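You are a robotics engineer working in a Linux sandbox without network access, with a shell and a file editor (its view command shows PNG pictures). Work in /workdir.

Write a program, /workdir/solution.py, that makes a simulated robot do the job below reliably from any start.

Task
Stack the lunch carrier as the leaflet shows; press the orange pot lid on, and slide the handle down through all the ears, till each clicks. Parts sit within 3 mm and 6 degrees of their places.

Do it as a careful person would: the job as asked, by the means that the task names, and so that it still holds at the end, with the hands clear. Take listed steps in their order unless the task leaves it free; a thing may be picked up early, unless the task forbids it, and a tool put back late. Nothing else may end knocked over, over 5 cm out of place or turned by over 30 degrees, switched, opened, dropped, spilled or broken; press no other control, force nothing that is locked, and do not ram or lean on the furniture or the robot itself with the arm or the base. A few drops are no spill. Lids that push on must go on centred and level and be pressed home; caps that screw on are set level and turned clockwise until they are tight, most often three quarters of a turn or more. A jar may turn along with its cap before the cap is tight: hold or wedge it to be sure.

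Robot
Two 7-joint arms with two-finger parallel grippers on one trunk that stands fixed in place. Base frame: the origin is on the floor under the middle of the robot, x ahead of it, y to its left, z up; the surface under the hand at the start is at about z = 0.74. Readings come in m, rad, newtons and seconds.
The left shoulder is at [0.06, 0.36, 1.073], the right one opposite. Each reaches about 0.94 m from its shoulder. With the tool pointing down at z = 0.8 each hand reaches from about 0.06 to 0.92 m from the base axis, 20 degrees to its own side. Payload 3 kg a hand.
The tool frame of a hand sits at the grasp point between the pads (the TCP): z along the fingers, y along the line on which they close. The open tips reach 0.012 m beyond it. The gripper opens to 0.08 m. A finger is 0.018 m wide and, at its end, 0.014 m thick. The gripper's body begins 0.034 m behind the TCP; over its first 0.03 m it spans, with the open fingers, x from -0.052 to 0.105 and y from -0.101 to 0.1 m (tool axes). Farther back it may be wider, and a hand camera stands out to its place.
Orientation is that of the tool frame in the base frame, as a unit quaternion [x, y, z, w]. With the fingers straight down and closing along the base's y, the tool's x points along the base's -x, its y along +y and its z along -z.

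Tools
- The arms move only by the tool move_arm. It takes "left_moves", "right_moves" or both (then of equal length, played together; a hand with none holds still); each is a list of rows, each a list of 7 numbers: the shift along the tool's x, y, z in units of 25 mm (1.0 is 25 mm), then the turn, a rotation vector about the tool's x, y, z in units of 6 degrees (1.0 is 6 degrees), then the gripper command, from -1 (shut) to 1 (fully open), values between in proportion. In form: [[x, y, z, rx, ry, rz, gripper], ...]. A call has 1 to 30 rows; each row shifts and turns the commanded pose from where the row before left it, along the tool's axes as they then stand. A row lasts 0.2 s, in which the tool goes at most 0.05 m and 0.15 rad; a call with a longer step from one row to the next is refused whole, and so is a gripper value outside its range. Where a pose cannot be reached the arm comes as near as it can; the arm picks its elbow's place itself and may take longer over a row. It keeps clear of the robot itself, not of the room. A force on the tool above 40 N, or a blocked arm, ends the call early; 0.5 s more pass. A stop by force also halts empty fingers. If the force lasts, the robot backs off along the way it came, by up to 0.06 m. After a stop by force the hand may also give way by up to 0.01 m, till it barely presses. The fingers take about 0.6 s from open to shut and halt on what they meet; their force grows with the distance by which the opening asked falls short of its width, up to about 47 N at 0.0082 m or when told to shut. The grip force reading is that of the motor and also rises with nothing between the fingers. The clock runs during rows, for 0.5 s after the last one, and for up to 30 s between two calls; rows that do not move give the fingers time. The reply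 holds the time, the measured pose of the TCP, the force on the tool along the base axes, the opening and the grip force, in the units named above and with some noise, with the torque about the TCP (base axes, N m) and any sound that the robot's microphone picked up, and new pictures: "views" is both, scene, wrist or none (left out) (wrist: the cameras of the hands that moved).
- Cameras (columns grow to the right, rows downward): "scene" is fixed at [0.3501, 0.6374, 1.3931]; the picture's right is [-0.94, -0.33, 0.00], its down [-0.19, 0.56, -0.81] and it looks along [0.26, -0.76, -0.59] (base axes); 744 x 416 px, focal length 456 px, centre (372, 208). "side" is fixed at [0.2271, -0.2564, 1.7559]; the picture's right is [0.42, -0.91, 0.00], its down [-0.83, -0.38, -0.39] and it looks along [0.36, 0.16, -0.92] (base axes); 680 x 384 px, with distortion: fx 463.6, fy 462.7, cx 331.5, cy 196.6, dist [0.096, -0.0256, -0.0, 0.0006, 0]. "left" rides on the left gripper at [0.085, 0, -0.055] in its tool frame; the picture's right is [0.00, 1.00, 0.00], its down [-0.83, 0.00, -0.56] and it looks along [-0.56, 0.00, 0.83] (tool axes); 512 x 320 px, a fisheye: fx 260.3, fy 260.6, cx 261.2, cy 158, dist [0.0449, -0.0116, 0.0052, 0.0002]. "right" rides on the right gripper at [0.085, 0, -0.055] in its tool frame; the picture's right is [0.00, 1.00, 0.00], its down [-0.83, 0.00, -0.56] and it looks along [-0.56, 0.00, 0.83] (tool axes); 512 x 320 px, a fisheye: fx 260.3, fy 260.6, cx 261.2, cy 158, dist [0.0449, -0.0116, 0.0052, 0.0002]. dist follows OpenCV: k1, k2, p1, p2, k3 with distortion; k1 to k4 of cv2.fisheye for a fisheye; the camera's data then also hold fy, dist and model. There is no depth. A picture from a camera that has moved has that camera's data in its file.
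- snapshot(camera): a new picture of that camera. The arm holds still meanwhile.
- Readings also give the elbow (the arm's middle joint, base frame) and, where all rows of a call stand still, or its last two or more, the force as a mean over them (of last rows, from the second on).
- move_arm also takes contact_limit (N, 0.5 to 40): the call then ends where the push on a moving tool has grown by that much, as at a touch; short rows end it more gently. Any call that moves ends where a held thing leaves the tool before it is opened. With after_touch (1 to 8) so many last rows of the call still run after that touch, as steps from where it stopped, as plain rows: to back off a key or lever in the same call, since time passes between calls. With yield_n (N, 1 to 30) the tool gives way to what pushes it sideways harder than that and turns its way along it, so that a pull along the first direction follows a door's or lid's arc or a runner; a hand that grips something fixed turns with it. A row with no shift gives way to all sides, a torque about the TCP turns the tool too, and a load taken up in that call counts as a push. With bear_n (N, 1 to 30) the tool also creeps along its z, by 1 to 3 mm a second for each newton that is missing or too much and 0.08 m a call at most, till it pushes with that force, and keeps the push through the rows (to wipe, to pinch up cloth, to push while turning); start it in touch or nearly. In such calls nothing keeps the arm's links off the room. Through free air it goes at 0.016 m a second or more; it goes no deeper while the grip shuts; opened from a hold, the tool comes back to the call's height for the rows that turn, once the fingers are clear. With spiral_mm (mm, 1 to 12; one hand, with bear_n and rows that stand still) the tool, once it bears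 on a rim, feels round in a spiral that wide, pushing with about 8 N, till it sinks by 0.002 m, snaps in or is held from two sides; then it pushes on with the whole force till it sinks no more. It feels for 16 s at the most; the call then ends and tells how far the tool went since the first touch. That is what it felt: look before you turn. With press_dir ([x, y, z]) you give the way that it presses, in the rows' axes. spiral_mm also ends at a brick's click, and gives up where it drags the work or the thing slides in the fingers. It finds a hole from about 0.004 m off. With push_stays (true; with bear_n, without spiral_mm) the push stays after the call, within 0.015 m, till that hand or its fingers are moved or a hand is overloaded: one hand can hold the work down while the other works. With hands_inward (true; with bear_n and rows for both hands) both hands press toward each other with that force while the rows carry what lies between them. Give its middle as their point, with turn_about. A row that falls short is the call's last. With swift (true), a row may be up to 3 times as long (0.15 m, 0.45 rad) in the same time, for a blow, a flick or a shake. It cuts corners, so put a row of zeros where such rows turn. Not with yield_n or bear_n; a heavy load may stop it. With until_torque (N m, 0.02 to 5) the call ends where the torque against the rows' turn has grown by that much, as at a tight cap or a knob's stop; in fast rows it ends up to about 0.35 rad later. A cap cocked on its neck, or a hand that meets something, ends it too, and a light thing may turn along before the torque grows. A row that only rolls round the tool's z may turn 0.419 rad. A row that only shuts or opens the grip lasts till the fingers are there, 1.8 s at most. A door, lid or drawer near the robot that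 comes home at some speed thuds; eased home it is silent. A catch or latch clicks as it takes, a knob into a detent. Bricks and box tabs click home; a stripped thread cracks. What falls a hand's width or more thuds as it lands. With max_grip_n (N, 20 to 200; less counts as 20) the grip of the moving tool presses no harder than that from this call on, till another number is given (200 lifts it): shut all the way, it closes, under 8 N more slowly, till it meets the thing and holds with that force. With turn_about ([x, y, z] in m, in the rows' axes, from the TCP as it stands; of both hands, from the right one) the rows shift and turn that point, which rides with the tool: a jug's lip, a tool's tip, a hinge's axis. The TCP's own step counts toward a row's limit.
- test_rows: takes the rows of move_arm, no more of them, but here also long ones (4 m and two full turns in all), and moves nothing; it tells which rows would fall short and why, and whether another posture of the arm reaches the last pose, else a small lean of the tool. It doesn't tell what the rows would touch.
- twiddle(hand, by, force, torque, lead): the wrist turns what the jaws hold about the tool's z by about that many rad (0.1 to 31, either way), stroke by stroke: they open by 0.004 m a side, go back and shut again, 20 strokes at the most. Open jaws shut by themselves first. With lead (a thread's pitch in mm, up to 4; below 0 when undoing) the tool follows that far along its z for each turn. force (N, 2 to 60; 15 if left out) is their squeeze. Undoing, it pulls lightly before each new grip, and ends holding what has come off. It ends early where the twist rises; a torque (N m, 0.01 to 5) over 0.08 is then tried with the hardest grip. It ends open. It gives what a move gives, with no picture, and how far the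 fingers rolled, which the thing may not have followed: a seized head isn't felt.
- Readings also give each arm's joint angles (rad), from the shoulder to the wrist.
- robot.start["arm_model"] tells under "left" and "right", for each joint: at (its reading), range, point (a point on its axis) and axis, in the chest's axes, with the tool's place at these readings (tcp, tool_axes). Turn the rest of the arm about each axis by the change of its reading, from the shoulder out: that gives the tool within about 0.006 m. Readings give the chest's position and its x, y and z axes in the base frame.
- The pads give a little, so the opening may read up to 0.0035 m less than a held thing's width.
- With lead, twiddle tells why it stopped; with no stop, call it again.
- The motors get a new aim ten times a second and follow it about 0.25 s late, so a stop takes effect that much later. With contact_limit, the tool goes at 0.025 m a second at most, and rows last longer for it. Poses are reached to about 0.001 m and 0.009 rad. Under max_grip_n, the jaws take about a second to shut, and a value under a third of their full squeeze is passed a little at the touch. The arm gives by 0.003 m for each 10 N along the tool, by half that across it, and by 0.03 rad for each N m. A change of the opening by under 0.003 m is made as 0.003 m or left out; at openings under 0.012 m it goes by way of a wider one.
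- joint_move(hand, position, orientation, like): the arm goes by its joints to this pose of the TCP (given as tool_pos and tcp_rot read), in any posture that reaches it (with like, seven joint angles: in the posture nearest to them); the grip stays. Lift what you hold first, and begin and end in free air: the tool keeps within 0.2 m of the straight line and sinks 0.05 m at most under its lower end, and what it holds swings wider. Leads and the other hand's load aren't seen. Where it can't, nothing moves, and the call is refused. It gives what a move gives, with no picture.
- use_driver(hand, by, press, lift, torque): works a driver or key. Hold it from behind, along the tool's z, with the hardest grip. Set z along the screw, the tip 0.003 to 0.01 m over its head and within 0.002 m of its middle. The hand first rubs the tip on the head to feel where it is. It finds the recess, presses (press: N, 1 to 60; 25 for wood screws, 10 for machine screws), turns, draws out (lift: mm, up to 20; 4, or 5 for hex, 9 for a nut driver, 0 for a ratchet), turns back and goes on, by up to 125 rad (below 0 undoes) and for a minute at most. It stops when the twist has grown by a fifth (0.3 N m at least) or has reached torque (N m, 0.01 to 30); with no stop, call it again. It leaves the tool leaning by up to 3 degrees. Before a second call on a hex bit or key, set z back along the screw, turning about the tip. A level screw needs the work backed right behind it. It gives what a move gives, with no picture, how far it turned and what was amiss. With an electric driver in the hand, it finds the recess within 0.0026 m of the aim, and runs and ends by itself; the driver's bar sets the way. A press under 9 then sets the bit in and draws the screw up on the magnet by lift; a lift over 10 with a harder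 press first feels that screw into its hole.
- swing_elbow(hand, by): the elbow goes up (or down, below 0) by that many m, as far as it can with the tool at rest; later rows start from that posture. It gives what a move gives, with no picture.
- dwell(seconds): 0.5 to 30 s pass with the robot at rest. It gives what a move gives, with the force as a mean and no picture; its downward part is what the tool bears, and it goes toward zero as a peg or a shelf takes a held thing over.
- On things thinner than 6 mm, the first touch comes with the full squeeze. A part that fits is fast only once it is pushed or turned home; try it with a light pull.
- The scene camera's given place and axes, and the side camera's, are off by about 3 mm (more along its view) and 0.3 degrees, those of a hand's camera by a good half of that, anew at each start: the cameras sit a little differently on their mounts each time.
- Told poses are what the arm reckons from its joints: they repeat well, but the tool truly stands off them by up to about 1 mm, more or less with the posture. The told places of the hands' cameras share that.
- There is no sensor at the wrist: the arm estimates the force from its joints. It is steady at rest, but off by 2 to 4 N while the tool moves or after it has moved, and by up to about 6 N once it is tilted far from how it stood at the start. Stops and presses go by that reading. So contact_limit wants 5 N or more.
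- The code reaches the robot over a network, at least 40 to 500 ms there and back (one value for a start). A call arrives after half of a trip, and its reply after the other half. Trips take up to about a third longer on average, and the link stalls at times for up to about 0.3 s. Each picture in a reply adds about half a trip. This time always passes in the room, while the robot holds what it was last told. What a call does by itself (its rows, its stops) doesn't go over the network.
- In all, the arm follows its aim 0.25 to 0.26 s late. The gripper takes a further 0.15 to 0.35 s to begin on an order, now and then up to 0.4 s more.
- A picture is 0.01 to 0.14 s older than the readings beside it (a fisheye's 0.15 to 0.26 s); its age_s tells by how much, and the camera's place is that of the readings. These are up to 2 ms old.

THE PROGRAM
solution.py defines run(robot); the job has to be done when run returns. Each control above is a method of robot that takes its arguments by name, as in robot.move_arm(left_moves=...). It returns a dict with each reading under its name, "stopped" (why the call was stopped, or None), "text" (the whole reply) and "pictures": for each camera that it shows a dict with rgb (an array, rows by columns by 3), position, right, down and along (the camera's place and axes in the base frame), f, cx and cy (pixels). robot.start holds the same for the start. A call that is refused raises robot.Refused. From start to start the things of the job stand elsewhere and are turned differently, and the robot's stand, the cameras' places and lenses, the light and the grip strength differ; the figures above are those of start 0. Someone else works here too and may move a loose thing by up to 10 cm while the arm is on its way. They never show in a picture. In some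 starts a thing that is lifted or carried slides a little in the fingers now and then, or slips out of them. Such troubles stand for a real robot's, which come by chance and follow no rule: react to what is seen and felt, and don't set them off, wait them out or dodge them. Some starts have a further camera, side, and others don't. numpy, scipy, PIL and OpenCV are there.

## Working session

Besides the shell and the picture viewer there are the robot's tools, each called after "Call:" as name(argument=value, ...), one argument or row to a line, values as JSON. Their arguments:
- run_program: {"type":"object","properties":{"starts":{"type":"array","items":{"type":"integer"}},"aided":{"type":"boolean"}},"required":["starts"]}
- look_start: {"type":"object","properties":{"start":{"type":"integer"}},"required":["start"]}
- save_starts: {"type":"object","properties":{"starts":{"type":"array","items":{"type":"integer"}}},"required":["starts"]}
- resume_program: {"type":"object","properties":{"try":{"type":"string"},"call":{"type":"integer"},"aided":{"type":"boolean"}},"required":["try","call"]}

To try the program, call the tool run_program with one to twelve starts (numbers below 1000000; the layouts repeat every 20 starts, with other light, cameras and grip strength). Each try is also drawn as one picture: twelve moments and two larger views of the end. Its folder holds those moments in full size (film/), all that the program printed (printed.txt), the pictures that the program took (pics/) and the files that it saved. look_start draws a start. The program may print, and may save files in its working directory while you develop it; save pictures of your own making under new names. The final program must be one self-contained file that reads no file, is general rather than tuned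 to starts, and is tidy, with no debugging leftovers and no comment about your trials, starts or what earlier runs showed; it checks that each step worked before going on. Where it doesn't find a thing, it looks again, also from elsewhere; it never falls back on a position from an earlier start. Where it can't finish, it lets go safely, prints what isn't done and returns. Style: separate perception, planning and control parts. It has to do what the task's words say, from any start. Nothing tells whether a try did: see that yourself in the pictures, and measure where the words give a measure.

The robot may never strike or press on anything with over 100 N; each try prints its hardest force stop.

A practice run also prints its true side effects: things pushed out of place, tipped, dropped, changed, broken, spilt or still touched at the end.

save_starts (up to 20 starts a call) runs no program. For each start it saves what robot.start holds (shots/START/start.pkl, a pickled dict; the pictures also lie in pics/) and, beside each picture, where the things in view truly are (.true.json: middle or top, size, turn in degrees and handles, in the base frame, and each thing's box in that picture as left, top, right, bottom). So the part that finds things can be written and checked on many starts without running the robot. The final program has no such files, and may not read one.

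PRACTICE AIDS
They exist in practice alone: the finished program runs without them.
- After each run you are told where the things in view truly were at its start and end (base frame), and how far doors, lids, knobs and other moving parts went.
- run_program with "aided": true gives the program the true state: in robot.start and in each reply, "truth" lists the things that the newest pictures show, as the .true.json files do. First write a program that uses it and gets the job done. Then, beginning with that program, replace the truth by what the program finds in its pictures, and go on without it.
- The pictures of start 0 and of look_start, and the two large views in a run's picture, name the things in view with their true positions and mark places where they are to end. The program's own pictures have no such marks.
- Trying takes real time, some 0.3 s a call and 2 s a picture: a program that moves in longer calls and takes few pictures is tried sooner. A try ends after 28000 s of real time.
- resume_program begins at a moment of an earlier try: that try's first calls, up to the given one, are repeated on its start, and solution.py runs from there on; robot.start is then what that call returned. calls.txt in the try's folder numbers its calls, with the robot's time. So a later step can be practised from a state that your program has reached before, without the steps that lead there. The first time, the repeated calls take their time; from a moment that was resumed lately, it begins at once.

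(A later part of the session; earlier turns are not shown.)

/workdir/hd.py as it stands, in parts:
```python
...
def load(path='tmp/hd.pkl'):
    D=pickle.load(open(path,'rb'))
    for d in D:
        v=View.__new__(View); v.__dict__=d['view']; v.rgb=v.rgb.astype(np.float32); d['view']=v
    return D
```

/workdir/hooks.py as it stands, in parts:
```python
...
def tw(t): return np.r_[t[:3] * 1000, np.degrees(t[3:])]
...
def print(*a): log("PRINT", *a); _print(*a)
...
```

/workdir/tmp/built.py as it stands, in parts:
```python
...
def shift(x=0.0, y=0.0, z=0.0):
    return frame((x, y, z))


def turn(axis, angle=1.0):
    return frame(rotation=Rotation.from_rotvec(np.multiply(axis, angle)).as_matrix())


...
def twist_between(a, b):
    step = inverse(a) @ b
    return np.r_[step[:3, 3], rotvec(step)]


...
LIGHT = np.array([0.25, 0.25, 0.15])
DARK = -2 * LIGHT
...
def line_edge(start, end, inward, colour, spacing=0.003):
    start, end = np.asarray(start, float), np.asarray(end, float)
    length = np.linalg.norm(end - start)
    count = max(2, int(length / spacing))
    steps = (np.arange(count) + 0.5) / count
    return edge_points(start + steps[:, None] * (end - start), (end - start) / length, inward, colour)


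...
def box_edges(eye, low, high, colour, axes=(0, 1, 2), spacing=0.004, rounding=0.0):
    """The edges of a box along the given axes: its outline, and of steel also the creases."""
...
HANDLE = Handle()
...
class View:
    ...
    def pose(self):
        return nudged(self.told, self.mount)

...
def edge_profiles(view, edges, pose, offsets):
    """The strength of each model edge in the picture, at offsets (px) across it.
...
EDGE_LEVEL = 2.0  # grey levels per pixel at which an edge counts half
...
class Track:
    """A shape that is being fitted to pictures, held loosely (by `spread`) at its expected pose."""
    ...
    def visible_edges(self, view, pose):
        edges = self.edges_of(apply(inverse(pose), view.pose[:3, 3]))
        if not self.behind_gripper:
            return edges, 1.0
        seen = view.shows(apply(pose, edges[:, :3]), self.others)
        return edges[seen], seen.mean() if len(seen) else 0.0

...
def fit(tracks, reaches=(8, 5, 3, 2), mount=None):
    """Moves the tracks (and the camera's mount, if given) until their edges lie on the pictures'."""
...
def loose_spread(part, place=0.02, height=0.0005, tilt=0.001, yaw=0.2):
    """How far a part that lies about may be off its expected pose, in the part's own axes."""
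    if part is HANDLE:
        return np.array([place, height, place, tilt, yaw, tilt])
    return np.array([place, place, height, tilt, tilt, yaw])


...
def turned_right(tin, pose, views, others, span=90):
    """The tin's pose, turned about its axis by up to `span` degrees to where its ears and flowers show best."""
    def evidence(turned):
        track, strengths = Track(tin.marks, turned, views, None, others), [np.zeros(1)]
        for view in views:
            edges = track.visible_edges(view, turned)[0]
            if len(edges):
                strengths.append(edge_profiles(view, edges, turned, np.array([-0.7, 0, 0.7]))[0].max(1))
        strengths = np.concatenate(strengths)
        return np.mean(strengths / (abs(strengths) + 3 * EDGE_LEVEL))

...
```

View /workdir/tmp/a.png

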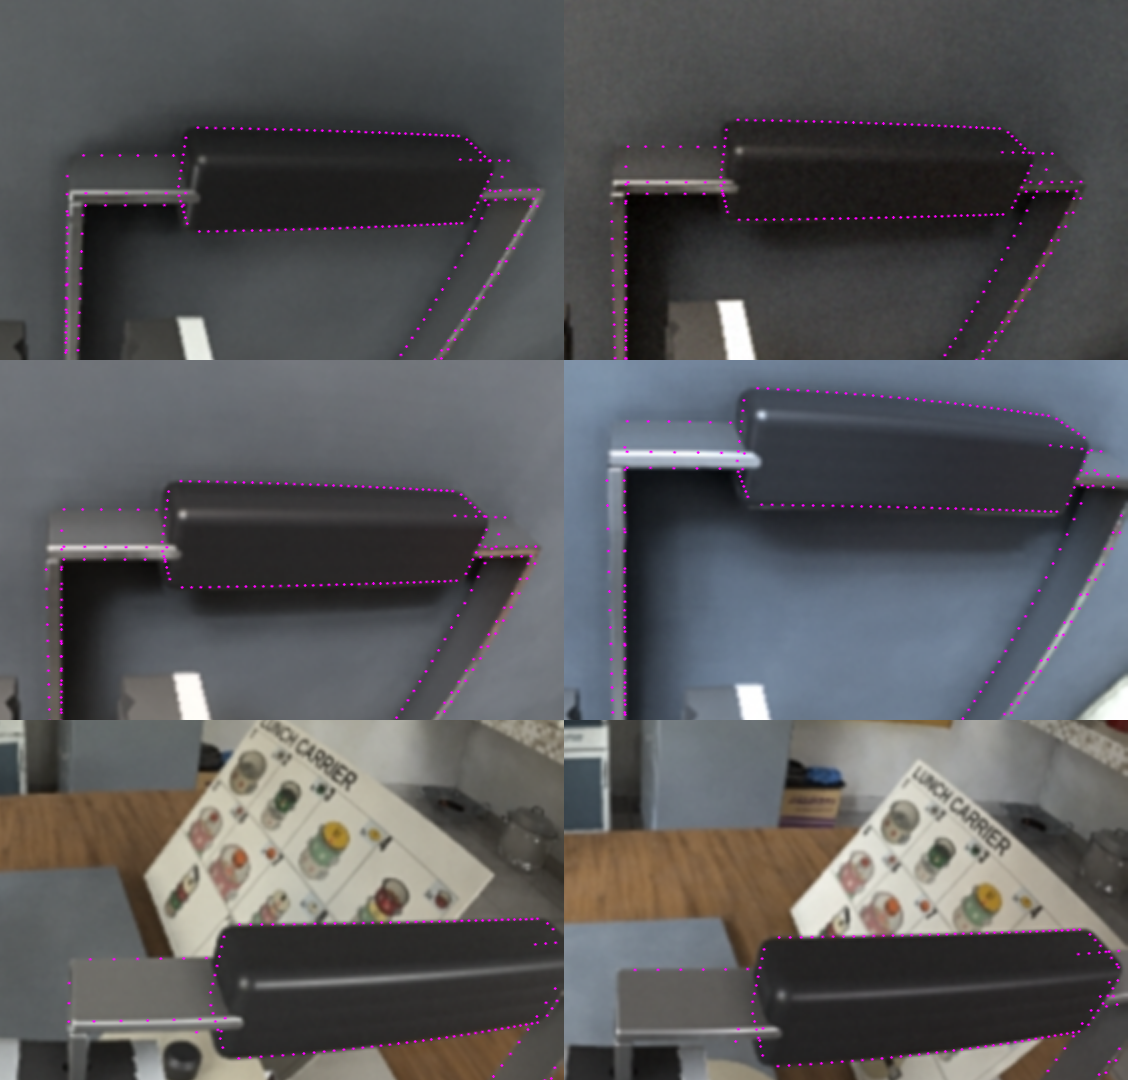

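```bash
cd /workdir && cat > t22.py <<'E'
from hd import *
import time
D=load(); rng=np.random.default_rng(0)
H=HANDLE
def edges2(eye,steel=True,gripc=DARK):
    edges=[box_edges(eye,-H.grip,H.grip,gripc,spacing=0.002,rounding=H.rounding)]
    half=H.strap/2; y=np.sign(eye[1])*H.half_width
    for sign in (-1,1):
        x=sign*H.half_span
        for side in (-1,1):
            edges.append(line_edge((x+side*half,y,0.010-H.leg_length),(x+side*half,y,-half),-side*X,LIGHT,0.004))
            edges.append(line_edge((sign*H.grip[0],y,side*half),(x,y,side*half),-side*Z,LIGHT,0.001))
    return np.vstack(edges)
def evidence(edges_of,pose,view):
    e=Track(edges_of,pose,[view],None).visible_edges(view,pose)[0]
    s=edge_profiles(view,e,pose,np.array([-0.7,0,0.7]))[0].max(1); return np.mean(s/(abs(s)+3*EDGE_LEVEL))
def run(edges_of,start,view,spread,zs,xs):
    t=Track(edges_of,start,[view],spread); fit([t],(8,5,3)); base=t.pose@shift(z=-twist_between(start,t.pose)[2]); R=[]
    for z in zs:
        for x in xs:
            t=Track(edges_of,base@shift(x=x,z=z),[view],spread); fit([t],(6,4,2,1.5)); R.append((t.support,evidence(edges_of,t.pose,view),t.pose))
    return R
for kind in ('lying','held'):
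  for nm,E in (('old',H.edges),('signed',edges2)):
    rng=np.random.default_rng(0); err={0:[],1:[]}; sup=[]; t0=time.time(); n=0
    for d in [d for d in D if d['kind']==kind][::2]:
        if kind=='lying': start=d['T']@shift(rng.uniform(-.004,.004),0,rng.uniform(-.02,.01))@turn(Y,rng.normal()*0.015); spread=loose_spread(H,tilt=0.005); xs=(-.003,0,.003)
        else: start=d['T']@shift(0,rng.uniform(-.002,.002),rng.uniform(-.015,.015)); spread=[.001,.003,.003,.05,.005,.005]; xs=(0,)
        R=run(E,start,d['view'],spread,np.arange(-.024,.025,.004),xs); n+=1
        for m in (0,1):
            R.sort(key=lambda r:-r[m]); e=tw(twist_between(d['T'],R[0][2])); err[m].append(e)
            if m==0:
                wrong=[r[0] for r in R if abs(twist_between(d['T'],r[2])[2])>0.004]; sup.append((R[0][0],max(wrong or [0])))
    for m in (0,1): e=np.array(err[m]); print(kind,nm,'by',['support','evidence'][m],'mean',e.mean(0),'max',abs(e).max(0),'bad',(abs(e[:,:3]).max(1)>2.5).sum(),'/',n)
    sup=np.array(sup); print('   best support min/mean',sup[:,0].min().round(2),sup[:,0].mean().round(2),'wrong max',sup[:,1].max().round(2),'min margin',(sup[:,0]-sup[:,1]).min().round(2),f'{(time.time()-t0)/n:.1f}s')
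E
python t22.py
```

```text
Traceback (most recent call last):
  File "/workdir/t22.py", line 29, in <module>
    R=run(E,start,d['view'],spread,np.arange(-.024,.025,.004),xs); n+=1
  File "/workdir/t22.py", line 21, in run
    t=Track(edges_of,base@shift(x=x,z=z),[view],spread); fit([t],(6,4,2,1.5)); R.append((t.support,evidence(edges_of,t.pose,view),t.pose))
                                                                                                   ~~~~~~~~^^^^^^^^^^^^^^^^^^^^^^
  File "/workdir/t22.py", line 16, in evidence
    s=edge_profiles(view,e,pose,np.array([-0.7,0,0.7]))[0].max(1); return np.mean(s/(abs(s)+3*EDGE_LEVEL))
      ~~~~~~~~~~~~~^^^^^^^^^^^^^^^^^^^^^^^^^^^^^^^^^^^^
  File "/workdir/tmp/built.py", line 493, in edge_profiles
    change = sum(view.sample(line + 0.75 * across[:, None] + k * along[:, None])
             ~~~^^^^^^^^^^^^^^^^^^^^^^^^^^^^^^^^^^^^^^^^^^^^^^^^^^^^^^^^^^^^^^^^
  File "/workdir/tmp/built.py", line 493, in <genexpr>
    change = sum(view.sample(line + 0.75 * across[:, None] + k * along[:, None])
                 ~~~~~~~~~~~^^^^^^^^^^^^^^^^^^^^^^^^^^^^^^^^^^^^^^^^^^^^^^^^^^^^
  File "/workdir/tmp/built.py", line 447, in sample
    return cv2.remap(self.rgb, pixels[..., 0], pixels[..., 1], cv2.INTER_LINEAR)
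           ~~~~~~~~~^^^^^^^^^^^^^^^^^^^^^^^^^^^^^^^^^^^^^^^^^^^^^^^^^^^^^^^^^^^^
cv2.error: OpenCV(4.12.0) /io/opencv/modules/imgproc/src/imgwarp.cpp:1703: error: (-215:Assertion failed) !_map1.empty() in function 'remap'
```

```bash
cd /workdir && ls && wc -l src/*.py && cat src/10_head.py src/20_shapes.py
```

```text
build.sh
camlib.py
dev.py
ed.py
hd.py
hooks.py
kin.py
lib_dev.py
mont.py
pics
rp.py
runs
shots
show.py
solution.py
src
start0
t1.py
t10.py
t11.py
t12.py
t13.py
t14.py
t15.py
t16.py
t17.py
t18.py
t19.py
t2.py
t20.py
t21.py
t22.py
t3.py
t4.py
t5.py
t6.py
t7.py
t8.py
t9.py
tmp
tools_a.py
tools_b.py
  118 src/10_head.py
  263 src/20_shapes.py
  203 src/30_view.py
  181 src/40_find.py
  170 src/45_scene.py
  298 src/50_plan.py
  136 src/60_hand.py
  292 src/70_job.py
 1661 total
"""Stacks the lunch carrier in the leaflet's order and slides its handle home.

The file has four parts: geometry and the shapes of the parts, perception (hand
cameras), planning (reach, grasps, free spots) and control (hands and steps).
Poses are 4x4 matrices in the base frame; units are m, rad and N.
"""
import contextlib
import re
from collections import namedtuple

import cv2
import numpy as np
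from scipy.spatial.transform import Rotation


class Setback(Exception):
    """A step did not go as planned; it can be tried again after a new look."""


class Slip(Setback):
    """A part has slipped out of the fingers, through no fault of the plan."""


# =============================================================================
# Geometry
# =============================================================================

X, Y, Z = np.eye(3)
deg = np.radians


def frame(position=(0, 0, 0), rotation=None):
    pose = np.eye(4)
    pose[:3, 3] = position
    if rotation is not None:
        pose[:3, :3] = rotation
    return pose


def shift(x=0.0, y=0.0, z=0.0):
    return frame((x, y, z))


def turn(axis, angle=1.0):
    return frame(rotation=Rotation.from_rotvec(np.multiply(axis, angle)).as_matrix())


def inverse(pose):
    return frame(-pose[:3, :3].T @ pose[:3, 3], pose[:3, :3].T)


def apply(pose, points):
    return np.asarray(points) @ pose[:3, :3].T + pose[:3, 3]


def rotvec(pose):
    return Rotation.from_matrix(pose[:3, :3]).as_rotvec()


def nudged(pose, twist):
    """The pose shifted by twist[:3] and turned about its origin by twist[3:], in its own axes."""
    return pose @ shift(*twist[:3]) @ turn(twist[3:])


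def twist_between(a, b):
    step = inverse(a) @ b
    return np.r_[step[:3, 3], rotvec(step)]


def raised(pose, height):
    return shift(z=height) @ pose


def at_height(pose, height):
    return raised(pose, height - pose[2, 3])


def upright(position, yaw=0.0):
    return frame(position) @ turn(Z, yaw)


def pointing_down(position, yaw=0.0):
    """A tool pose with the fingers down; at yaw 0 the hand's camera looks ahead."""
    return upright(position, yaw) @ turn(Y, np.pi)


def yaw_of(pose):
    """The heading of a part or tool, taken from its y axis."""
    return np.arctan2(-pose[0, 1], pose[1, 1])


def tilt_of(pose):
    return np.arccos(np.clip(pose[2, 2], -1, 1))


def wrap(angle, period=2 * np.pi):
    return (angle + period / 2) % period - period / 2


def flat_distance(a, b):
    return float(np.linalg.norm(a[:2, 3] - b[:2, 3]))


def agree(a, b, distance, angle=np.pi):
    """Whether two poses lie this close, in place and in the turn between them."""
    twist = twist_between(a, b)
    return np.linalg.norm(twist[:3]) < distance and np.linalg.norm(twist[3:]) < angle


def radial(angles):
    return np.stack([np.cos(angles), np.sin(angles), np.zeros_like(angles)], -1)


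def box_corners(low, high):
    return np.array([[x, y, z] for x in (low[0], high[0]) for y in (low[1], high[1])
                     for z in (low[2], high[2])])


# =============================================================================
# The parts: their measures and the edges that they show to a camera
# =============================================================================

# Colour weights: the weighted sum of R, G and B is high on a surface of that colour.
RED = np.array([1.0, -1.0, 0.0])
GREEN = np.array([-1.0, 1.0, 0.0])
YELLOW = np.array([0.35, 0.35, -0.7])
ORANGE = np.array([0.7, 0.0, -0.7])
LIGHT = np.array([0.25, 0.25, 0.15])
DARK = -2 * LIGHT
STEEL = np.zeros(3)  # mirrors its surroundings: any change of colour counts as its edge


def edge_points(points, along, inward, colour):
    """Rows of 12 numbers: a point, the edge's direction, the way to the coloured side, its colour."""
    return np.hstack([np.broadcast_to(a, np.shape(points)) for a in (points, along, inward, colour)])


def line_edge(start, end, inward, colour, spacing=0.003):
    start, end = np.asarray(start, float), np.asarray(end, float)
    length = np.linalg.norm(end - start)
    count = max(2, int(length / spacing))
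    steps = (np.arange(count) + 0.5) / count
    return edge_points(start + steps[:, None] * (end - start), (end - start) / length, inward, colour)


def circle_edge(eye, radius, height, colour, side="all", coloured_outside=False):
    """A circle round the z axis, or the arc of it that is "near" to or "far" from the eye."""
    out = radial(np.linspace(0, 2 * np.pi, int(40 + 1200 * radius), endpoint=False))
    if side != "all":
        out = out[(out @ eye > radius) == (side == "near")]
    return edge_points(radius * out + height * Z, np.cross(Z, out), out if coloured_outside else -out, colour)


def cylinder_outline(eye, radius, low, high, colour, with_foot=True):
    edges = [circle_edge(eye, radius, high, colour, "far")]
    if with_foot:
        edges.append(circle_edge(eye, radius, low, colour, "near"))
    distance = np.hypot(eye[0], eye[1])
    if distance > 1.1 * radius and high - low > 0.008:
        for sign in (-1, 1):
            out = radial(np.arctan2(eye[1], eye[0]) + sign * np.arccos(radius / distance))
            edges.append(line_edge(radius * out + low * Z, radius * out + high * Z, -out, colour, 0.004))
    return np.vstack(edges)


def box_edges(eye, low, high, colour, axes=(0, 1, 2), spacing=0.004, rounding=0.0):
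    """The edges of a box along the given axes: its outline, and of steel also the creases."""
    low, high = np.add(low, rounding), np.subtract(high, rounding)
    edges = [np.zeros((0, 12))]
    for axis in axes:
        a, b = (axis + 1) % 3, (axis + 2) % 3
        for end_a, sign_a in ((low, -1), (high, 1)):
            for end_b, sign_b in ((low, -1), (high, 1)):
                faces_seen = int(sign_a * (eye[a] - end_a[a]) > 0) + int(sign_b * (eye[b] - end_b[b]) > 0)
                if faces_seen == 1 or (faces_seen == 2 and not colour.any()):
                    start, end, inward = low.copy(), high.copy(), np.zeros(3)
                    start[[a, b]] = end[[a, b]] = end_a[a], end_b[b]
                    inward[[a, b]] = -sign_a, -sign_b
                    aside = np.cross(end - start, eye - start)
                    bulge = -rounding * np.sign(aside @ inward) * aside / np.linalg.norm(aside)
                    edges.append(line_edge(start + bulge, end + bulge, inward, colour, spacing))
    return np.vstack(edges)


Patch = namedtuple("Patch", "hue points normals")  # spots of one hue on a part or beside it
Cylinder = namedtuple("Cylinder", "radius low high")


def ring_patch(hue, radius, height, facing=0, count=12):
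    """Spots on a circle, on a face that looks up (facing 0), outward (1) or inward (-1)."""
    out = radial(np.linspace(0, 2 * np.pi, count, endpoint=False))
    return Patch(hue, radius * out + height * Z, facing * out if facing else np.tile(Z, (count, 1)))


def row_patch(hue, start, end, count=9):
    """Spots on a line, on a face that looks along y."""
    return Patch(hue, np.linspace(start, end, count), np.tile(Y, (count, 1)))


def hidden_by(cylinder, eye, points):
    """Which sight lines from the eye to the points cross the wall or the floor of a cylinder."""
    ray = points - eye
    a = np.maximum((ray[:, :2] ** 2).sum(1), 1e-12)
    b = ray[:, :2] @ eye[:2]
    square = b * b - a * (eye[:2] @ eye[:2] - cylinder.radius ** 2)
    hidden = np.zeros(len(points), bool)
    for sign in (-1, 1):
        t = (-b + sign * np.sqrt(np.maximum(square, 0))) / a
        z = eye[2] + t * ray[:, 2]
        hidden |= (square > 0) & (t > 0) & (t < 0.985) & (z > cylinder.low) & (z < cylinder.high)
    t = (cylinder.low - eye[2]) / np.where(abs(ray[:, 2]) > 1e-9, ray[:, 2], 1e-9)
    on_floor = np.linalg.norm(eye[:2] + t[:, None] * ray[:, :2], axis=1) < cylinder.radius
    return hidden | (on_floor & (t > 0) & (t < 0.985))


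def flower_edges(radius, height, colour):
    """The petals' rims of the flowers that stand every 45 degrees between a tin's ears."""
    centre, petal, rim = (a.ravel() for a in np.meshgrid(deg([45, 90, 135, 225, 270, 315]),
                                                        deg(np.arange(0, 360, 60)), deg([-50, -17, 17, 50])))
    spot = 0.0058 * radial(petal) + 0.0034 * radial(petal + rim)
    out = radial(centre + spot[:, 0] / radius)
    away = np.cos(petal + rim)[:, None] * np.cross(Z, out) + np.sin(petal + rim)[:, None] * Z
    return edge_points(radius * out + (height + spot[:, 1:2]) * Z, np.cross(out, away), -away, colour)


class RoundPart:
    """A part that is round about its z axis, with its origin in the middle of its foot."""

    has_ears = False
    clearness = 0.9  # the share of its edges that a good picture shows

    def __init__(self, name, hue, colour):
        self.name, self.hue, self.colour = name, hue, colour

    def __repr__(self):
        return self.name

    def edges(self, eye):
        return self.outline(eye)


class Tin(RoundPart):
    """A tin, with its ears on its x axis."""

    radius, height, inner_radius, foot = 0.055, 0.054, 0.0524, 0.008
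    ear_reach, ear_half_width, ear_low, ear_high = 0.0705, 0.0127, 0.0255, 0.0415
    solids = [Cylinder(radius, foot, height)]
    has_ears = True

    def __init__(self, name, hue, colour):
        super().__init__(name, hue, colour)
        self.clearness = 0.85 if hue == "cream" else 0.72
        self.flowers = flower_edges(self.radius, 0.031, -LIGHT if hue == "cream" else LIGHT)
        self.patches = [ring_patch(hue, self.radius, 0.013, 1), ring_patch(hue, self.radius, 0.047, 1),
                        ring_patch("cream", self.inner_radius, 0.047, -1), ring_patch("board", 0.064, 0, 1)]

    def outline(self, eye):
        rim_side = "near" if self.hue == "cream" else "all"
        return np.vstack([cylinder_outline(eye, self.radius, self.foot, self.height, self.colour),
                          circle_edge(eye, self.inner_radius, self.height, self.colour, rim_side, True)])

    def flowers_seen(self, eye):
        sight = eye - self.flowers[:, :3]
        facing = (sight[:, :2] * self.flowers[:, :2]).sum(1) / self.radius
        return self.flowers[facing > 0.12 * np.linalg.norm(sight, axis=1)]

    def edges(self, eye):
        return np.vstack([self.outline(eye), self.flowers_seen(eye)])

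    def marks(self, eye):
        """The edges that tell how the tin is turned: those of its flowers and ears."""
        ears = []
        for sign in (-1, 1):
            near, far = sorted((sign * self.radius, sign * self.ear_reach))
            low, high = (near, -self.ear_half_width, self.ear_low), (far, self.ear_half_width, self.ear_high)
            ears.append(box_edges(eye, low, high, STEEL))
        ears = np.vstack(ears)
        clear_of_wall = abs(ears[:, 0]) > self.radius + 0.0015
        behind = hidden_by(Cylinder(self.radius + 0.001, 0, self.height), eye, ears[:, :3])
        return np.vstack([ears[clear_of_wall & ~behind], self.flowers_seen(eye)])


class InnerLid(RoundPart):
    radius, height, thickness, knob_radius = 0.0515, 0.019, 0.0028, 0.0105
    solids = [Cylinder(radius, 0, thickness), Cylinder(knob_radius, thickness, height)]
    patches = [ring_patch("yellow", 0.045, thickness), ring_patch("yellow", 0.025, thickness),
               ring_patch("board", 0.059, 0)]

    def outline(self, eye):
        return cylinder_outline(eye, self.radius, 0, self.thickness, self.colour)


class TopLid(RoundPart):
    radius, height, foot, brim, knob_radius, knob_low = 0.055, 0.033, 0.0068, 0.008, 0.0107, 0.0164
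    solids = [Cylinder(radius, foot, brim), Cylinder(knob_radius, knob_low, height)]
    patches = [ring_patch("cream", 0.047, brim), ring_patch("cream", 0.030, 0.012),
               ring_patch("dark", 0.004, 0.028, count=4), ring_patch("board", 0.064, 0)]

    def outline(self, eye):
        return np.vstack([cylinder_outline(eye, self.radius, self.foot, self.brim, self.colour),
                          cylinder_outline(eye, self.knob_radius, self.knob_low, self.height - 0.0028, DARK)])


class Pot(RoundPart):
    radius, height, inner_radius = 0.019, 0.0275, 0.0167
    solids = [Cylinder(radius, 0, height)]
    patches = [ring_patch("cream", radius, 0.014, 1), ring_patch("sambal", 0.005, 0.021, count=4),
               ring_patch("board", 0.027, 0, 1)]

    def outline(self, eye):
        return np.vstack([cylinder_outline(eye, self.radius, 0, self.height, self.colour),
                          circle_edge(eye, self.inner_radius, self.height, -RED, "near", True)])

    def rim(self, eye):
        """The edges that still show when the pot stands in the shade of a tin."""
        return np.vstack([circle_edge(eye, self.radius, self.height, self.colour),
                          circle_edge(eye, self.inner_radius, self.height, -RED, "near", True)])


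class PotLid(RoundPart):
    radius, height = 0.0213, 0.0115
    solids = [Cylinder(radius, 0, height)]
    patches = [ring_patch("orange", 0.016, height), ring_patch("board", 0.034, 0)]

    def outline(self, eye):
        return cylinder_outline(eye, self.radius, 0, self.height, self.colour)


class Handle:
    """The strap handle. Origin: the middle of its grip; x along the grip, the legs along -z."""

    name, has_ears, solids, clearness = "handle", False, [], 0.62
    half_span, strap, half_width, leg_length = 0.0625, 0.003, 0.007, 0.192
    grip, rounding = np.array([0.0385, 0.0075, 0.009]), 0.0015  # half measures, and the radius of its corners
    patches = [row_patch("dark", (-0.033, 0.005, 0), (0.033, 0.005, 0)),
               row_patch("strip", (half_span, 0.002, -0.02), (half_span, 0.002, -0.18)),
               row_patch("strip", (-half_span, 0.002, -0.02), (-half_span, 0.002, -0.18)),
               row_patch("board", (0, -0.0075, -0.03), (0, -0.0075, -0.18))]

    def __repr__(self):
        return self.name

    def edges(self, eye):
        edges = [box_edges(eye, -self.grip, self.grip, DARK, spacing=0.002, rounding=self.rounding)]
        half = self.strap / 2
        for sign in (-1, 1):
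            x = sign * self.half_span
            edges.append(box_edges(eye, (x - half, -self.half_width, 0.010 - self.leg_length),
                                   (x + half, self.half_width, -half), STEEL, axes=[2], spacing=0.005))
            near, far = sorted((sign * self.grip[0], x))
            edges.append(box_edges(eye, (near, -self.half_width, -half), (far, self.half_width, half),
                                   STEEL, axes=[0]))
        return np.vstack(edges)

    outline = edges


CREAM_TIN = Tin("cream tin", "cream", LIGHT)
GREEN_TIN = Tin("green tin", "green", GREEN)
RED_TIN = Tin("red tin", "red", RED)
INNER_LID = InnerLid("yellow inner lid", "yellow", YELLOW)
TOP_LID = TopLid("cream top lid", "cream", LIGHT)
POT = Pot("sambal pot", "cream", LIGHT)
POT_LID = PotLid("orange pot lid", "orange", ORANGE)
HANDLE = Handle()
INNER_PARTS = (INNER_LID, POT, POT_LID)  # these end up inside a tin

# The leaflet, step by step: what each part rests on, and how high its origin lies over that
# part's origin, once it is seated and when it first meets the rim or the ears that take it.
Seat = namedtuple("Seat", "support height entry")
SEATS = {GREEN_TIN: Seat(CREAM_TIN, 0.048, 0.054),
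         INNER_LID: Seat(GREEN_TIN, 0.027, 0.054),
         RED_TIN: Seat(GREEN_TIN, 0.048, 0.054),
         POT: Seat(RED_TIN, 0.0063, 0.018),
         POT_LID: Seat(POT, 0.0213, 0.0275),
         TOP_LID: Seat(RED_TIN, 0.048, 0.054),
         HANDLE: Seat(RED_TIN, 0.122, Tin.ear_high + Handle.leg_length)}

BOARD_THICKNESS = 0.012
```

```bash
cd /workdir && cat src/30_view.py src/40_find.py
```

```text
# =============================================================================
# Perception
# =============================================================================

def gripper_blocks(opening):
    """Corners (tool frame) of convex blocks that cover the gripper as its own camera sees it."""
    blocks = [box_corners((-0.02, y, -0.045), (0.02, y + 0.02, -0.034)) for y in np.arange(-0.1, 0.09, 0.02)]
    for sign in (-1, 1):
        place = shift(y=sign * opening / 2) @ np.diag([1, sign, 1, 1])
        pad = box_corners((-0.0095, -0.0005, -0.007), (0.0095, 0.0155, 0.0125))
        bend = box_corners((-0.011, 0.008, -0.008), (0.011, 0.016, -0.006))
        root = box_corners((-0.011, 0.012, -0.036), (0.011, 0.028, -0.022))
        blocks += [apply(place, pad), apply(place, np.vstack([bend, root]))]
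    return blocks


def finger_edges(opening):
    """The edges of the white fingers (tool frame) on the side that faces the camera."""
    edges = []
    for sign in (-1, 1):
        for start, end, inward in (((0.0148, -0.004), (0.0148, 0.008), -Y), ((0.0092, -0.004), (0.0092, 0.008), Y),
                                   ((0.0105, 0.0097), (0.0135, 0.0097), -Z),
                                   ((0.0170, -0.0067), (0.0266, -0.0205), -Y)):
            ends = [(0.009, sign * (opening / 2 + out), z) for out, z in (start, end)]
            edges.append(line_edge(*ends, inward * [1, sign, 1], LIGHT, 0.0007))
    return np.vstack(edges)


def camera_pose(picture):
    u, _, vt = np.linalg.svd(np.array([picture["right"], picture["down"], picture["along"]], float).T)
    return frame(picture["position"], u @ vt)


class View:
    """A picture of a hand camera.

    `in_tool` is the camera's told pose in the tool frame, `mount` the correction of that pose,
    which all pictures of one camera share.
    """

    def __init__(self, picture, tool_position, in_tool, mount, opening):
        self.rgb = cv2.GaussianBlur(np.asarray(picture["rgb"], np.float32), (0, 0), 0.7)
        self.tool = frame(tool_position, (camera_pose(picture) @ inverse(in_tool))[:3, :3])
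        self.told = self.tool @ in_tool
        self.focal = np.array([picture["f"], picture.get("fy", picture["f"])])
        self.centre = np.array([picture["cx"], picture["cy"]])
        self.distortion = np.array(picture.get("dist", np.zeros(4)), float)[:4]
        self.opening, self.mount = opening, mount
        self.load = []  # what the hand holds in this picture, with its pose
        self._free = None

    @property
    def pose(self):
        return nudged(self.told, self.mount)

    def pixels(self, points):
        local = apply(inverse(self.pose), points)
        off_axis = np.hypot(local[..., 0], local[..., 1]) + 1e-12
        angle = np.arctan2(off_axis, local[..., 2])
        bent = angle * np.polyval([*self.distortion[::-1], 1], angle ** 2)
        return local[..., :2] * (bent / off_axis)[..., None] * self.focal + self.centre

    def sample(self, pixels):
        """The picture's colours at a 2D array of positions between its pixels."""
        pixels = pixels.astype(np.float32)
        return cv2.remap(self.rgb, pixels[..., 0], pixels[..., 1], cv2.INTER_LINEAR)

    def nearest(self, points):
        """The rows and columns of the pixels that are nearest to the points' images."""
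        pixels = np.clip(self.pixels(points).round(), 0, np.array(self.rgb.shape[1::-1]) - 1).astype(int)
        return pixels[..., 1], pixels[..., 0]

    @property
    def free(self):
        """True where the picture shows the room, False on the gripper and at the border."""
        if self._free is None:
            mask = np.ones(self.rgb.shape[:2], np.uint8)
            for block in gripper_blocks(self.opening):
                fine = (block[:, None] + np.linspace(0, 1, 9)[:, None, None, None] * (block - block[:, None]))
                outline = np.clip(self.pixels(apply(self.tool, fine.reshape(-1, 3))), -2000, 2000)
                cv2.fillConvexPoly(mask, cv2.convexHull(outline.round().astype(np.int32)), 0)
            mask = cv2.erode(mask, np.ones((7, 7), np.uint8), borderType=cv2.BORDER_CONSTANT, borderValue=0)
            self._free = mask.astype(bool)
        return self._free

    def shows(self, points, others=()):
        """Which points are in the picture and hidden neither by the gripper nor by other parts."""
        seen = self.free[self.nearest(points)]
        eye = self.pose[:3, 3]
        for part, pose in [*others, *self.load]:
            into = inverse(pose)
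            for solid in part.solids:
                padded = Cylinder(solid.radius + 0.001, solid.low, solid.high)
                seen &= ~hidden_by(padded, apply(into, eye), apply(into, points))
        return seen


def edge_profiles(view, edges, pose, offsets):
    """The strength of each model edge in the picture, at offsets (px) across it.

    Also gives how far each point would move across its edge (px) for each metre it is shifted.
    """
    points = apply(pose, edges[:, :3])
    pixels = view.pixels(points)
    slopes = np.stack([view.pixels(points + 1e-5 * axis) - pixels for axis in np.eye(3)], -1) / 1e-5
    along = np.einsum("nij,nj->ni", slopes, edges[:, 3:6] @ pose[:3, :3].T)
    inward = np.einsum("nij,nj->ni", slopes, edges[:, 6:9] @ pose[:3, :3].T)
    along /= np.linalg.norm(along, axis=1, keepdims=True) + 1e-9
    across = along[:, ::-1] * [1, -1]
    across *= np.where((across * inward).sum(1) < 0, -1, 1)[:, None]
    line = pixels[:, None] + offsets[None, :, None] * across[:, None]
    change = sum(view.sample(line + 0.75 * across[:, None] + k * along[:, None])
                 - view.sample(line - 0.75 * across[:, None] + k * along[:, None]) for k in (-1, 0, 1)) / 4.5
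    colour = edges[:, 9:12]
    strength = np.where(colour.any(1)[:, None], np.einsum("nkc,nc->nk", change, colour),
                        np.linalg.norm(change, axis=2) / 1.7)
    return strength, np.einsum("ni,nij->nj", across, slopes)


EDGE_LEVEL = 2.0  # grey levels per pixel at which an edge counts half


def match_edges(view, edges, pose, reach):
    """For each model edge point: the offset (px) of the picture's edge, a weight, and the slope."""
    offsets = np.arange(-reach - 0.5, reach + 0.51, 0.5)
    strength, slopes = edge_profiles(view, edges, pose, offsets)
    before, middle, after = strength[:, :-2], strength[:, 1:-1], strength[:, 2:]
    peaks = np.where((middle > before) & (middle >= after), np.maximum(middle, 0), 0)
    best = (np.sqrt(peaks) * np.exp(-0.5 * (offsets[1:-1] / reach) ** 2)).argmax(1)
    before, middle, after, peak = (a[np.arange(len(best)), best] for a in (before, middle, after, peaks))
    fine = 0.25 * (after - before) / np.maximum(2 * middle - before - after, 1e-6)
    return offsets[1:-1][best] + np.clip(fine, -0.25, 0.25), peak ** 2 / (peak ** 2 + EDGE_LEVEL ** 2), slopes


def twist_rows(pose, points, slopes):
    """How the points move across their edges when they ride with a twist of the pose."""
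    local = slopes @ pose[:3, :3]
    return np.hstack([local, np.cross(apply(inverse(pose), points), local)])


class Track:
    """A shape that is being fitted to pictures, held loosely (by `spread`) at its expected pose."""

    def __init__(self, edges_of, pose, views, spread, others=(), behind_gripper=True):
        self.edges_of, self.expected, self.pose, self.views = edges_of, pose, pose, views
        self.spread, self.others, self.behind_gripper = np.asarray(spread, float), others, behind_gripper
        self.support = self.share = 0.0

    def visible_edges(self, view, pose):
        edges = self.edges_of(apply(inverse(pose), view.pose[:3, 3]))
        if not self.behind_gripper:
            return edges, 1.0
        seen = view.shows(apply(pose, edges[:, :3]), self.others)
        return edges[seen], seen.mean() if len(seen) else 0.0

    def measure(self, reach):
        """Offsets, weights and their slopes by the shape's and by the camera's twist."""
        found, self.share = [np.zeros((0, 14))], 0.0
        for view in self.views:
            edges, share = self.visible_edges(view, self.pose)
            self.share = max(self.share, share)
            if len(edges) > 3:
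                offsets, weights, slopes = match_edges(view, edges, self.pose, reach)
                points = apply(self.pose, edges[:, :3])
                found.append(np.column_stack([offsets, weights, twist_rows(self.pose, points, slopes),
                                              -twist_rows(view.pose, points, slopes)]))
        found = np.vstack(found)
        self.support = float(np.mean(found[:, 1] * (abs(found[:, 0]) < 1.2))) if len(found) else 0.0
        return found


MOUNT_SPREAD = np.array([0.002] * 3 + [0.004] * 3)


def fit(tracks, reaches=(8, 5, 3, 2), mount=None):
    """Moves the tracks (and the camera's mount, if given) until their edges lie on the pictures'."""
    size = 6 * len(tracks) + 6
    for reach in reaches:
        data, blocks = [], []
        for index, track in enumerate(tracks):
            data.append(track.measure(reach))
            block = np.zeros((len(data[-1]), size))
            block[:, 6 * index:6 * index + 6] = data[-1][:, 2:8]
            if mount is not None:
                block[:, -6:] = data[-1][:, 8:]
            blocks.append(block)
        (offsets, weights), rows = np.vstack(data)[:, :2].T, np.vstack(blocks)
        stiffness = np.concatenate([t.spread for t in tracks] + [MOUNT_SPREAD]) ** -2
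        strayed = np.concatenate([twist_between(t.expected, t.pose) for t in tracks]
                                 + [np.zeros(6) if mount is None else mount])
        step = np.zeros(size)
        for scale in np.geomspace(reach, max(0.5, reach / 5), 5):
            robust = weights / (1 + ((offsets - rows @ step) / scale) ** 2) ** 2
            step = np.linalg.solve(rows.T @ (rows * robust[:, None]) + np.diag(stiffness),
                                   rows.T @ (robust * offsets) - stiffness * strayed)
        for index, track in enumerate(tracks):
            track.pose = nudged(track.pose, step[6 * index:6 * index + 6])
        if mount is not None:
            mount += step[-6:]
    for track in tracks:
        track.measure(2)




def calibrate(views):
    """Corrects the mount of the views' camera so that the fingers show where they are."""
    tracks = [Track(lambda eye, view=view: finger_edges(view.opening), view.tool, [view], np.full(6, 1e-6),
                    behind_gripper=False) for view in views]
    fit(tracks, (14, 10, 6, 3, 2), views[0].mount)
    return min(track.support for track in tracks)


# Ranges of log(R/G), log(G/B) and log brightness, each taken against the colour of the board.
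HUES = {"board": ((-0.10, -0.10, -1.2), (0.10, 0.12, 0.5)),
        "cream": ((0.01, 0.06, -0.5), (0.26, 0.32, 3)),
        "green": ((-3, 0.15, -1.5), (-0.3, 3, 3)),
        "yellow": ((0.05, 0.8, -0.3), (0.5, 6, 3)),
        "red": ((0.65, -0.4, -1.2), (4, 0.3, 3)),
        "sambal": ((0.6, 0.05, -0.6), (2, 0.9, 3)),
        "orange": ((0.45, 0.6, 0.0), (1.0, 3, 3)),
        "dark": ((-0.2, -0.2, -4), (0.2, 0.2, -0.38))}

WORK_GRID = np.mgrid[0.28:0.96:0.005, -0.72:0.56:0.005].transpose(1, 2, 0)
WORK_AREA = WORK_GRID.reshape(-1, 2)
WORK_MIDDLE = np.mgrid[0.50:0.70:0.005, -0.50:0.15:0.005].transpose(1, 2, 0).reshape(-1, 2)


def colour_measures(rgb):
    logs = np.log(rgb + 1.0)
    return np.stack([logs[..., 0] - logs[..., 1], logs[..., 1] - logs[..., 2], logs.max(-1)], -1)


def hue_maps(view, level):
    """For each hue, and for narrow strips, a map of where the picture shows it.

    The board is the commonest colour in the middle of the work area.
    """
    points = np.column_stack([WORK_MIDDLE, np.full(len(WORK_MIDDLE), level)])
    colours = view.rgb[view.nearest(points[view.shows(points)])]
    measures = colour_measures(colours)
    tint = np.median(measures[:, :2], axis=0)
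    for width in (0.2, 0.1, 0.06):
        alike = np.linalg.norm(measures[:, :2] - tint, axis=1) < width
        tint = np.median(measures[alike, :2], axis=0) if alike.any() else tint
    board = np.median(colours[alike] if alike.any() else colours, axis=0)
    measures = colour_measures((view.rgb + 1) * 100 / (board + 1) - 1) - [0, 0, np.log(100)]
    maps = {hue: ((measures > low) & (measures < high)).all(-1) for hue, (low, high) in HUES.items()}
    maps["cream"] &= ~maps["dark"]
    maps["board"] &= ~maps["cream"]
    brightness = np.clip(60 * measures[..., 2] + 128, 0, 255).astype(np.uint8)
    maps["strip"] = cv2.dilate(cv2.absdiff(brightness, cv2.medianBlur(brightness, 21)), np.ones((3, 3))) > 12
    return maps


def patch_share(patch, poses, views, maps):
    """For each of many poses of a part: the share of the patch's visible spots that show its hue."""
    turns = poses[:, :3, :3].transpose(0, 2, 1)
    points, normals = patch.points @ turns + poses[:, None, :3, 3], patch.normals @ turns
    hits, count = np.zeros(len(poses)), np.zeros(len(poses))
    for view, hues in zip(views, maps):
        sight, pixels = view.pose[:3, 3] - points, view.nearest(points)
        seen = view.free[pixels] & ((sight * normals).sum(-1) > 0.2 * np.linalg.norm(sight, axis=-1))
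        hits += (seen & hues[patch.hue][pixels]).sum(1)
        count += seen.sum(1)
    return hits / (count + 1)


def lying(part, position, yaw=0.0):
    """The pose of a part that rests on a level surface at this position."""
    if part is HANDLE:
        return upright(np.add(position, (0, 0, HANDLE.grip[1])), yaw) @ turn(X, np.pi / 2)
    return upright(position, yaw)


def loose_spread(part, place=0.02, height=0.0005, tilt=0.001, yaw=0.2):
    """How far a part that lies about may be off its expected pose, in the part's own axes."""
    if part is HANDLE:
        return np.array([place, height, place, tilt, yaw, tilt])
    return np.array([place, place, height, tilt, tilt, yaw])


def places_round(pose, reach):
    """Places on a level grid round the pose."""
    steps = np.arange(-reach, reach + 0.001, 0.005)
    return pose[:3, 3] + np.array([(x, y, 0) for x in steps for y in steps if np.hypot(x, y) <= reach])


def likely_poses(part, patches, places, views, maps):
    """The best few poses of the part at these places by its colours, each with its match from 0 to 1."""
    yaws = [0.0]
    if part is HANDLE:
        darkness = np.mean([hues["dark"][view.nearest(places + 0.012 * Z)] for view, hues in zip(views, maps)], 0)
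        places, yaws = places[darkness > 0.3], deg(np.arange(0, 360, 3))
    found = []
    for yaw in yaws:
        poses, match = np.tile(lying(part, (0, 0, 0), yaw), (len(places), 1, 1)), np.ones(len(places))
        poses[:, :3, 3] += places
        for patch in patches:
            share = patch_share(patch, poses, views, maps)
            poses, match = poses[share > 0.15], (match * share)[share > 0.15]
        found += zip(poses, match ** (1 / len(patches)))
    best = []
    for pose, match in sorted(found, key=lambda pair: -pair[1]):
        if len(best) < 8 and all(flat_distance(pose, other) > 0.02 for other, _ in best):
            best.append((pose, match))
    return best


def search(part, places, spread, views, maps, others, on_board=True):
    """Looks for a part at these places. Gives a score from 0 to about 1 and the pose that earns it."""
    patches = [patch for patch in part.patches if on_board or patch.hue != "board"]
    found = [(0.0, None)]
    for pose, match in likely_poses(part, patches, places, views, maps):
        track = Track(part.outline, pose, views, spread, others)
        fit([track], (10, 8, 5, 3, 2))
        found.append((match * track.support / part.clearness, track.pose))
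    return max(found, key=lambda pair: pair[0])


def turned_right(tin, pose, views, others, span=90):
    """The tin's pose, turned about its axis by up to `span` degrees to where its ears and flowers show best."""
    def evidence(turned):
        track, strengths = Track(tin.marks, turned, views, None, others), [np.zeros(1)]
        for view in views:
            edges = track.visible_edges(view, turned)[0]
            if len(edges):
                strengths.append(edge_profiles(view, edges, turned, np.array([-0.7, 0, 0.7]))[0].max(1))
        strengths = np.concatenate(strengths)
        return np.mean(strengths / (abs(strengths) + 3 * EDGE_LEVEL))

    return max((pose @ turn(Z, angle) for angle in deg(np.arange(-span, span, 2))), key=evidence)


def board_outline(views, maps, level, parts):
    """The corners of the board: of the patch of its colour on and round which the parts stand."""
    points = np.column_stack([WORK_AREA, np.full(len(WORK_AREA), level)])
    votes = sum(view.shows(points, parts) * (2 * hues["board"][view.nearest(points)] - 1)
                for view, hues in zip(views, maps))
    middles = cv2.convexHull(np.float32([pose[:2, 3] for _, pose in parts]))
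    inside = np.array([cv2.pointPolygonTest(middles, tuple(spot), True) for spot in WORK_AREA])
    cells = ((votes > 0) & (inside > -0.14)).reshape(WORK_GRID.shape[:2]).astype(np.uint8)
    labels = cv2.connectedComponents(cv2.morphologyEx(cells, cv2.MORPH_OPEN, np.ones((4, 4))))[1].ravel()
    on_board = np.isin(labels, labels[(inside > 0.01) & (labels > 0)])
    return cv2.convexHull(np.vstack([np.float32(WORK_AREA[on_board]), middles[:, 0]]))


def refit(part, guesses, views, others):
    """Fits a part to the pictures from each guess (a pose and its spread) in turn, until one fits well."""
    best = None
    for pose, spread in guesses:
        track = Track(part.outline, pose, views, spread, others)
        fit([track], (12, 8, 5, 3))
        track.edges_of = part.edges
        fit([track], (6, 3, 2, 1.5))
        if best is None or track.support > best.support + 0.03:
            best = track
        if best.support > 0.85 * part.clearness:
            break
    return best


def is_sound(track, part):
    """Whether enough of the part's edges are in view and were found."""
    return track.share > 0.2 and track.support > 0.6 * part.clearness


def held_pose(part, expected, view, others):
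    """The pose of a held part in the tool frame, or None if the picture does not show it near there.

    It may have sunk in the fingers or swung about the line on which they close.
    """
    if part is HANDLE:
        spread = [0.0001, 0.003, 0.003, 0.05, 0.001, 0.001]
    else:
        tilt = 0.03 if part.radius > 0.04 else 0.01
        spread = [0.002, 0.002, 0.002, tilt, tilt, 0.03]
    poses = [raised(view.tool @ expected, -sunk) for sunk in (0, 0.004, 0.008)]
    poses += [view.tool @ turn(Y, swing) @ expected for swing in deg([7, -7, 15, -15])]
    track = refit(part, [(pose, spread) for pose in poses], [view], others)
    if not is_sound(track, part):
        return None
    view.load = [(part, track.pose)]
    return inverse(view.tool) @ track.pose
```

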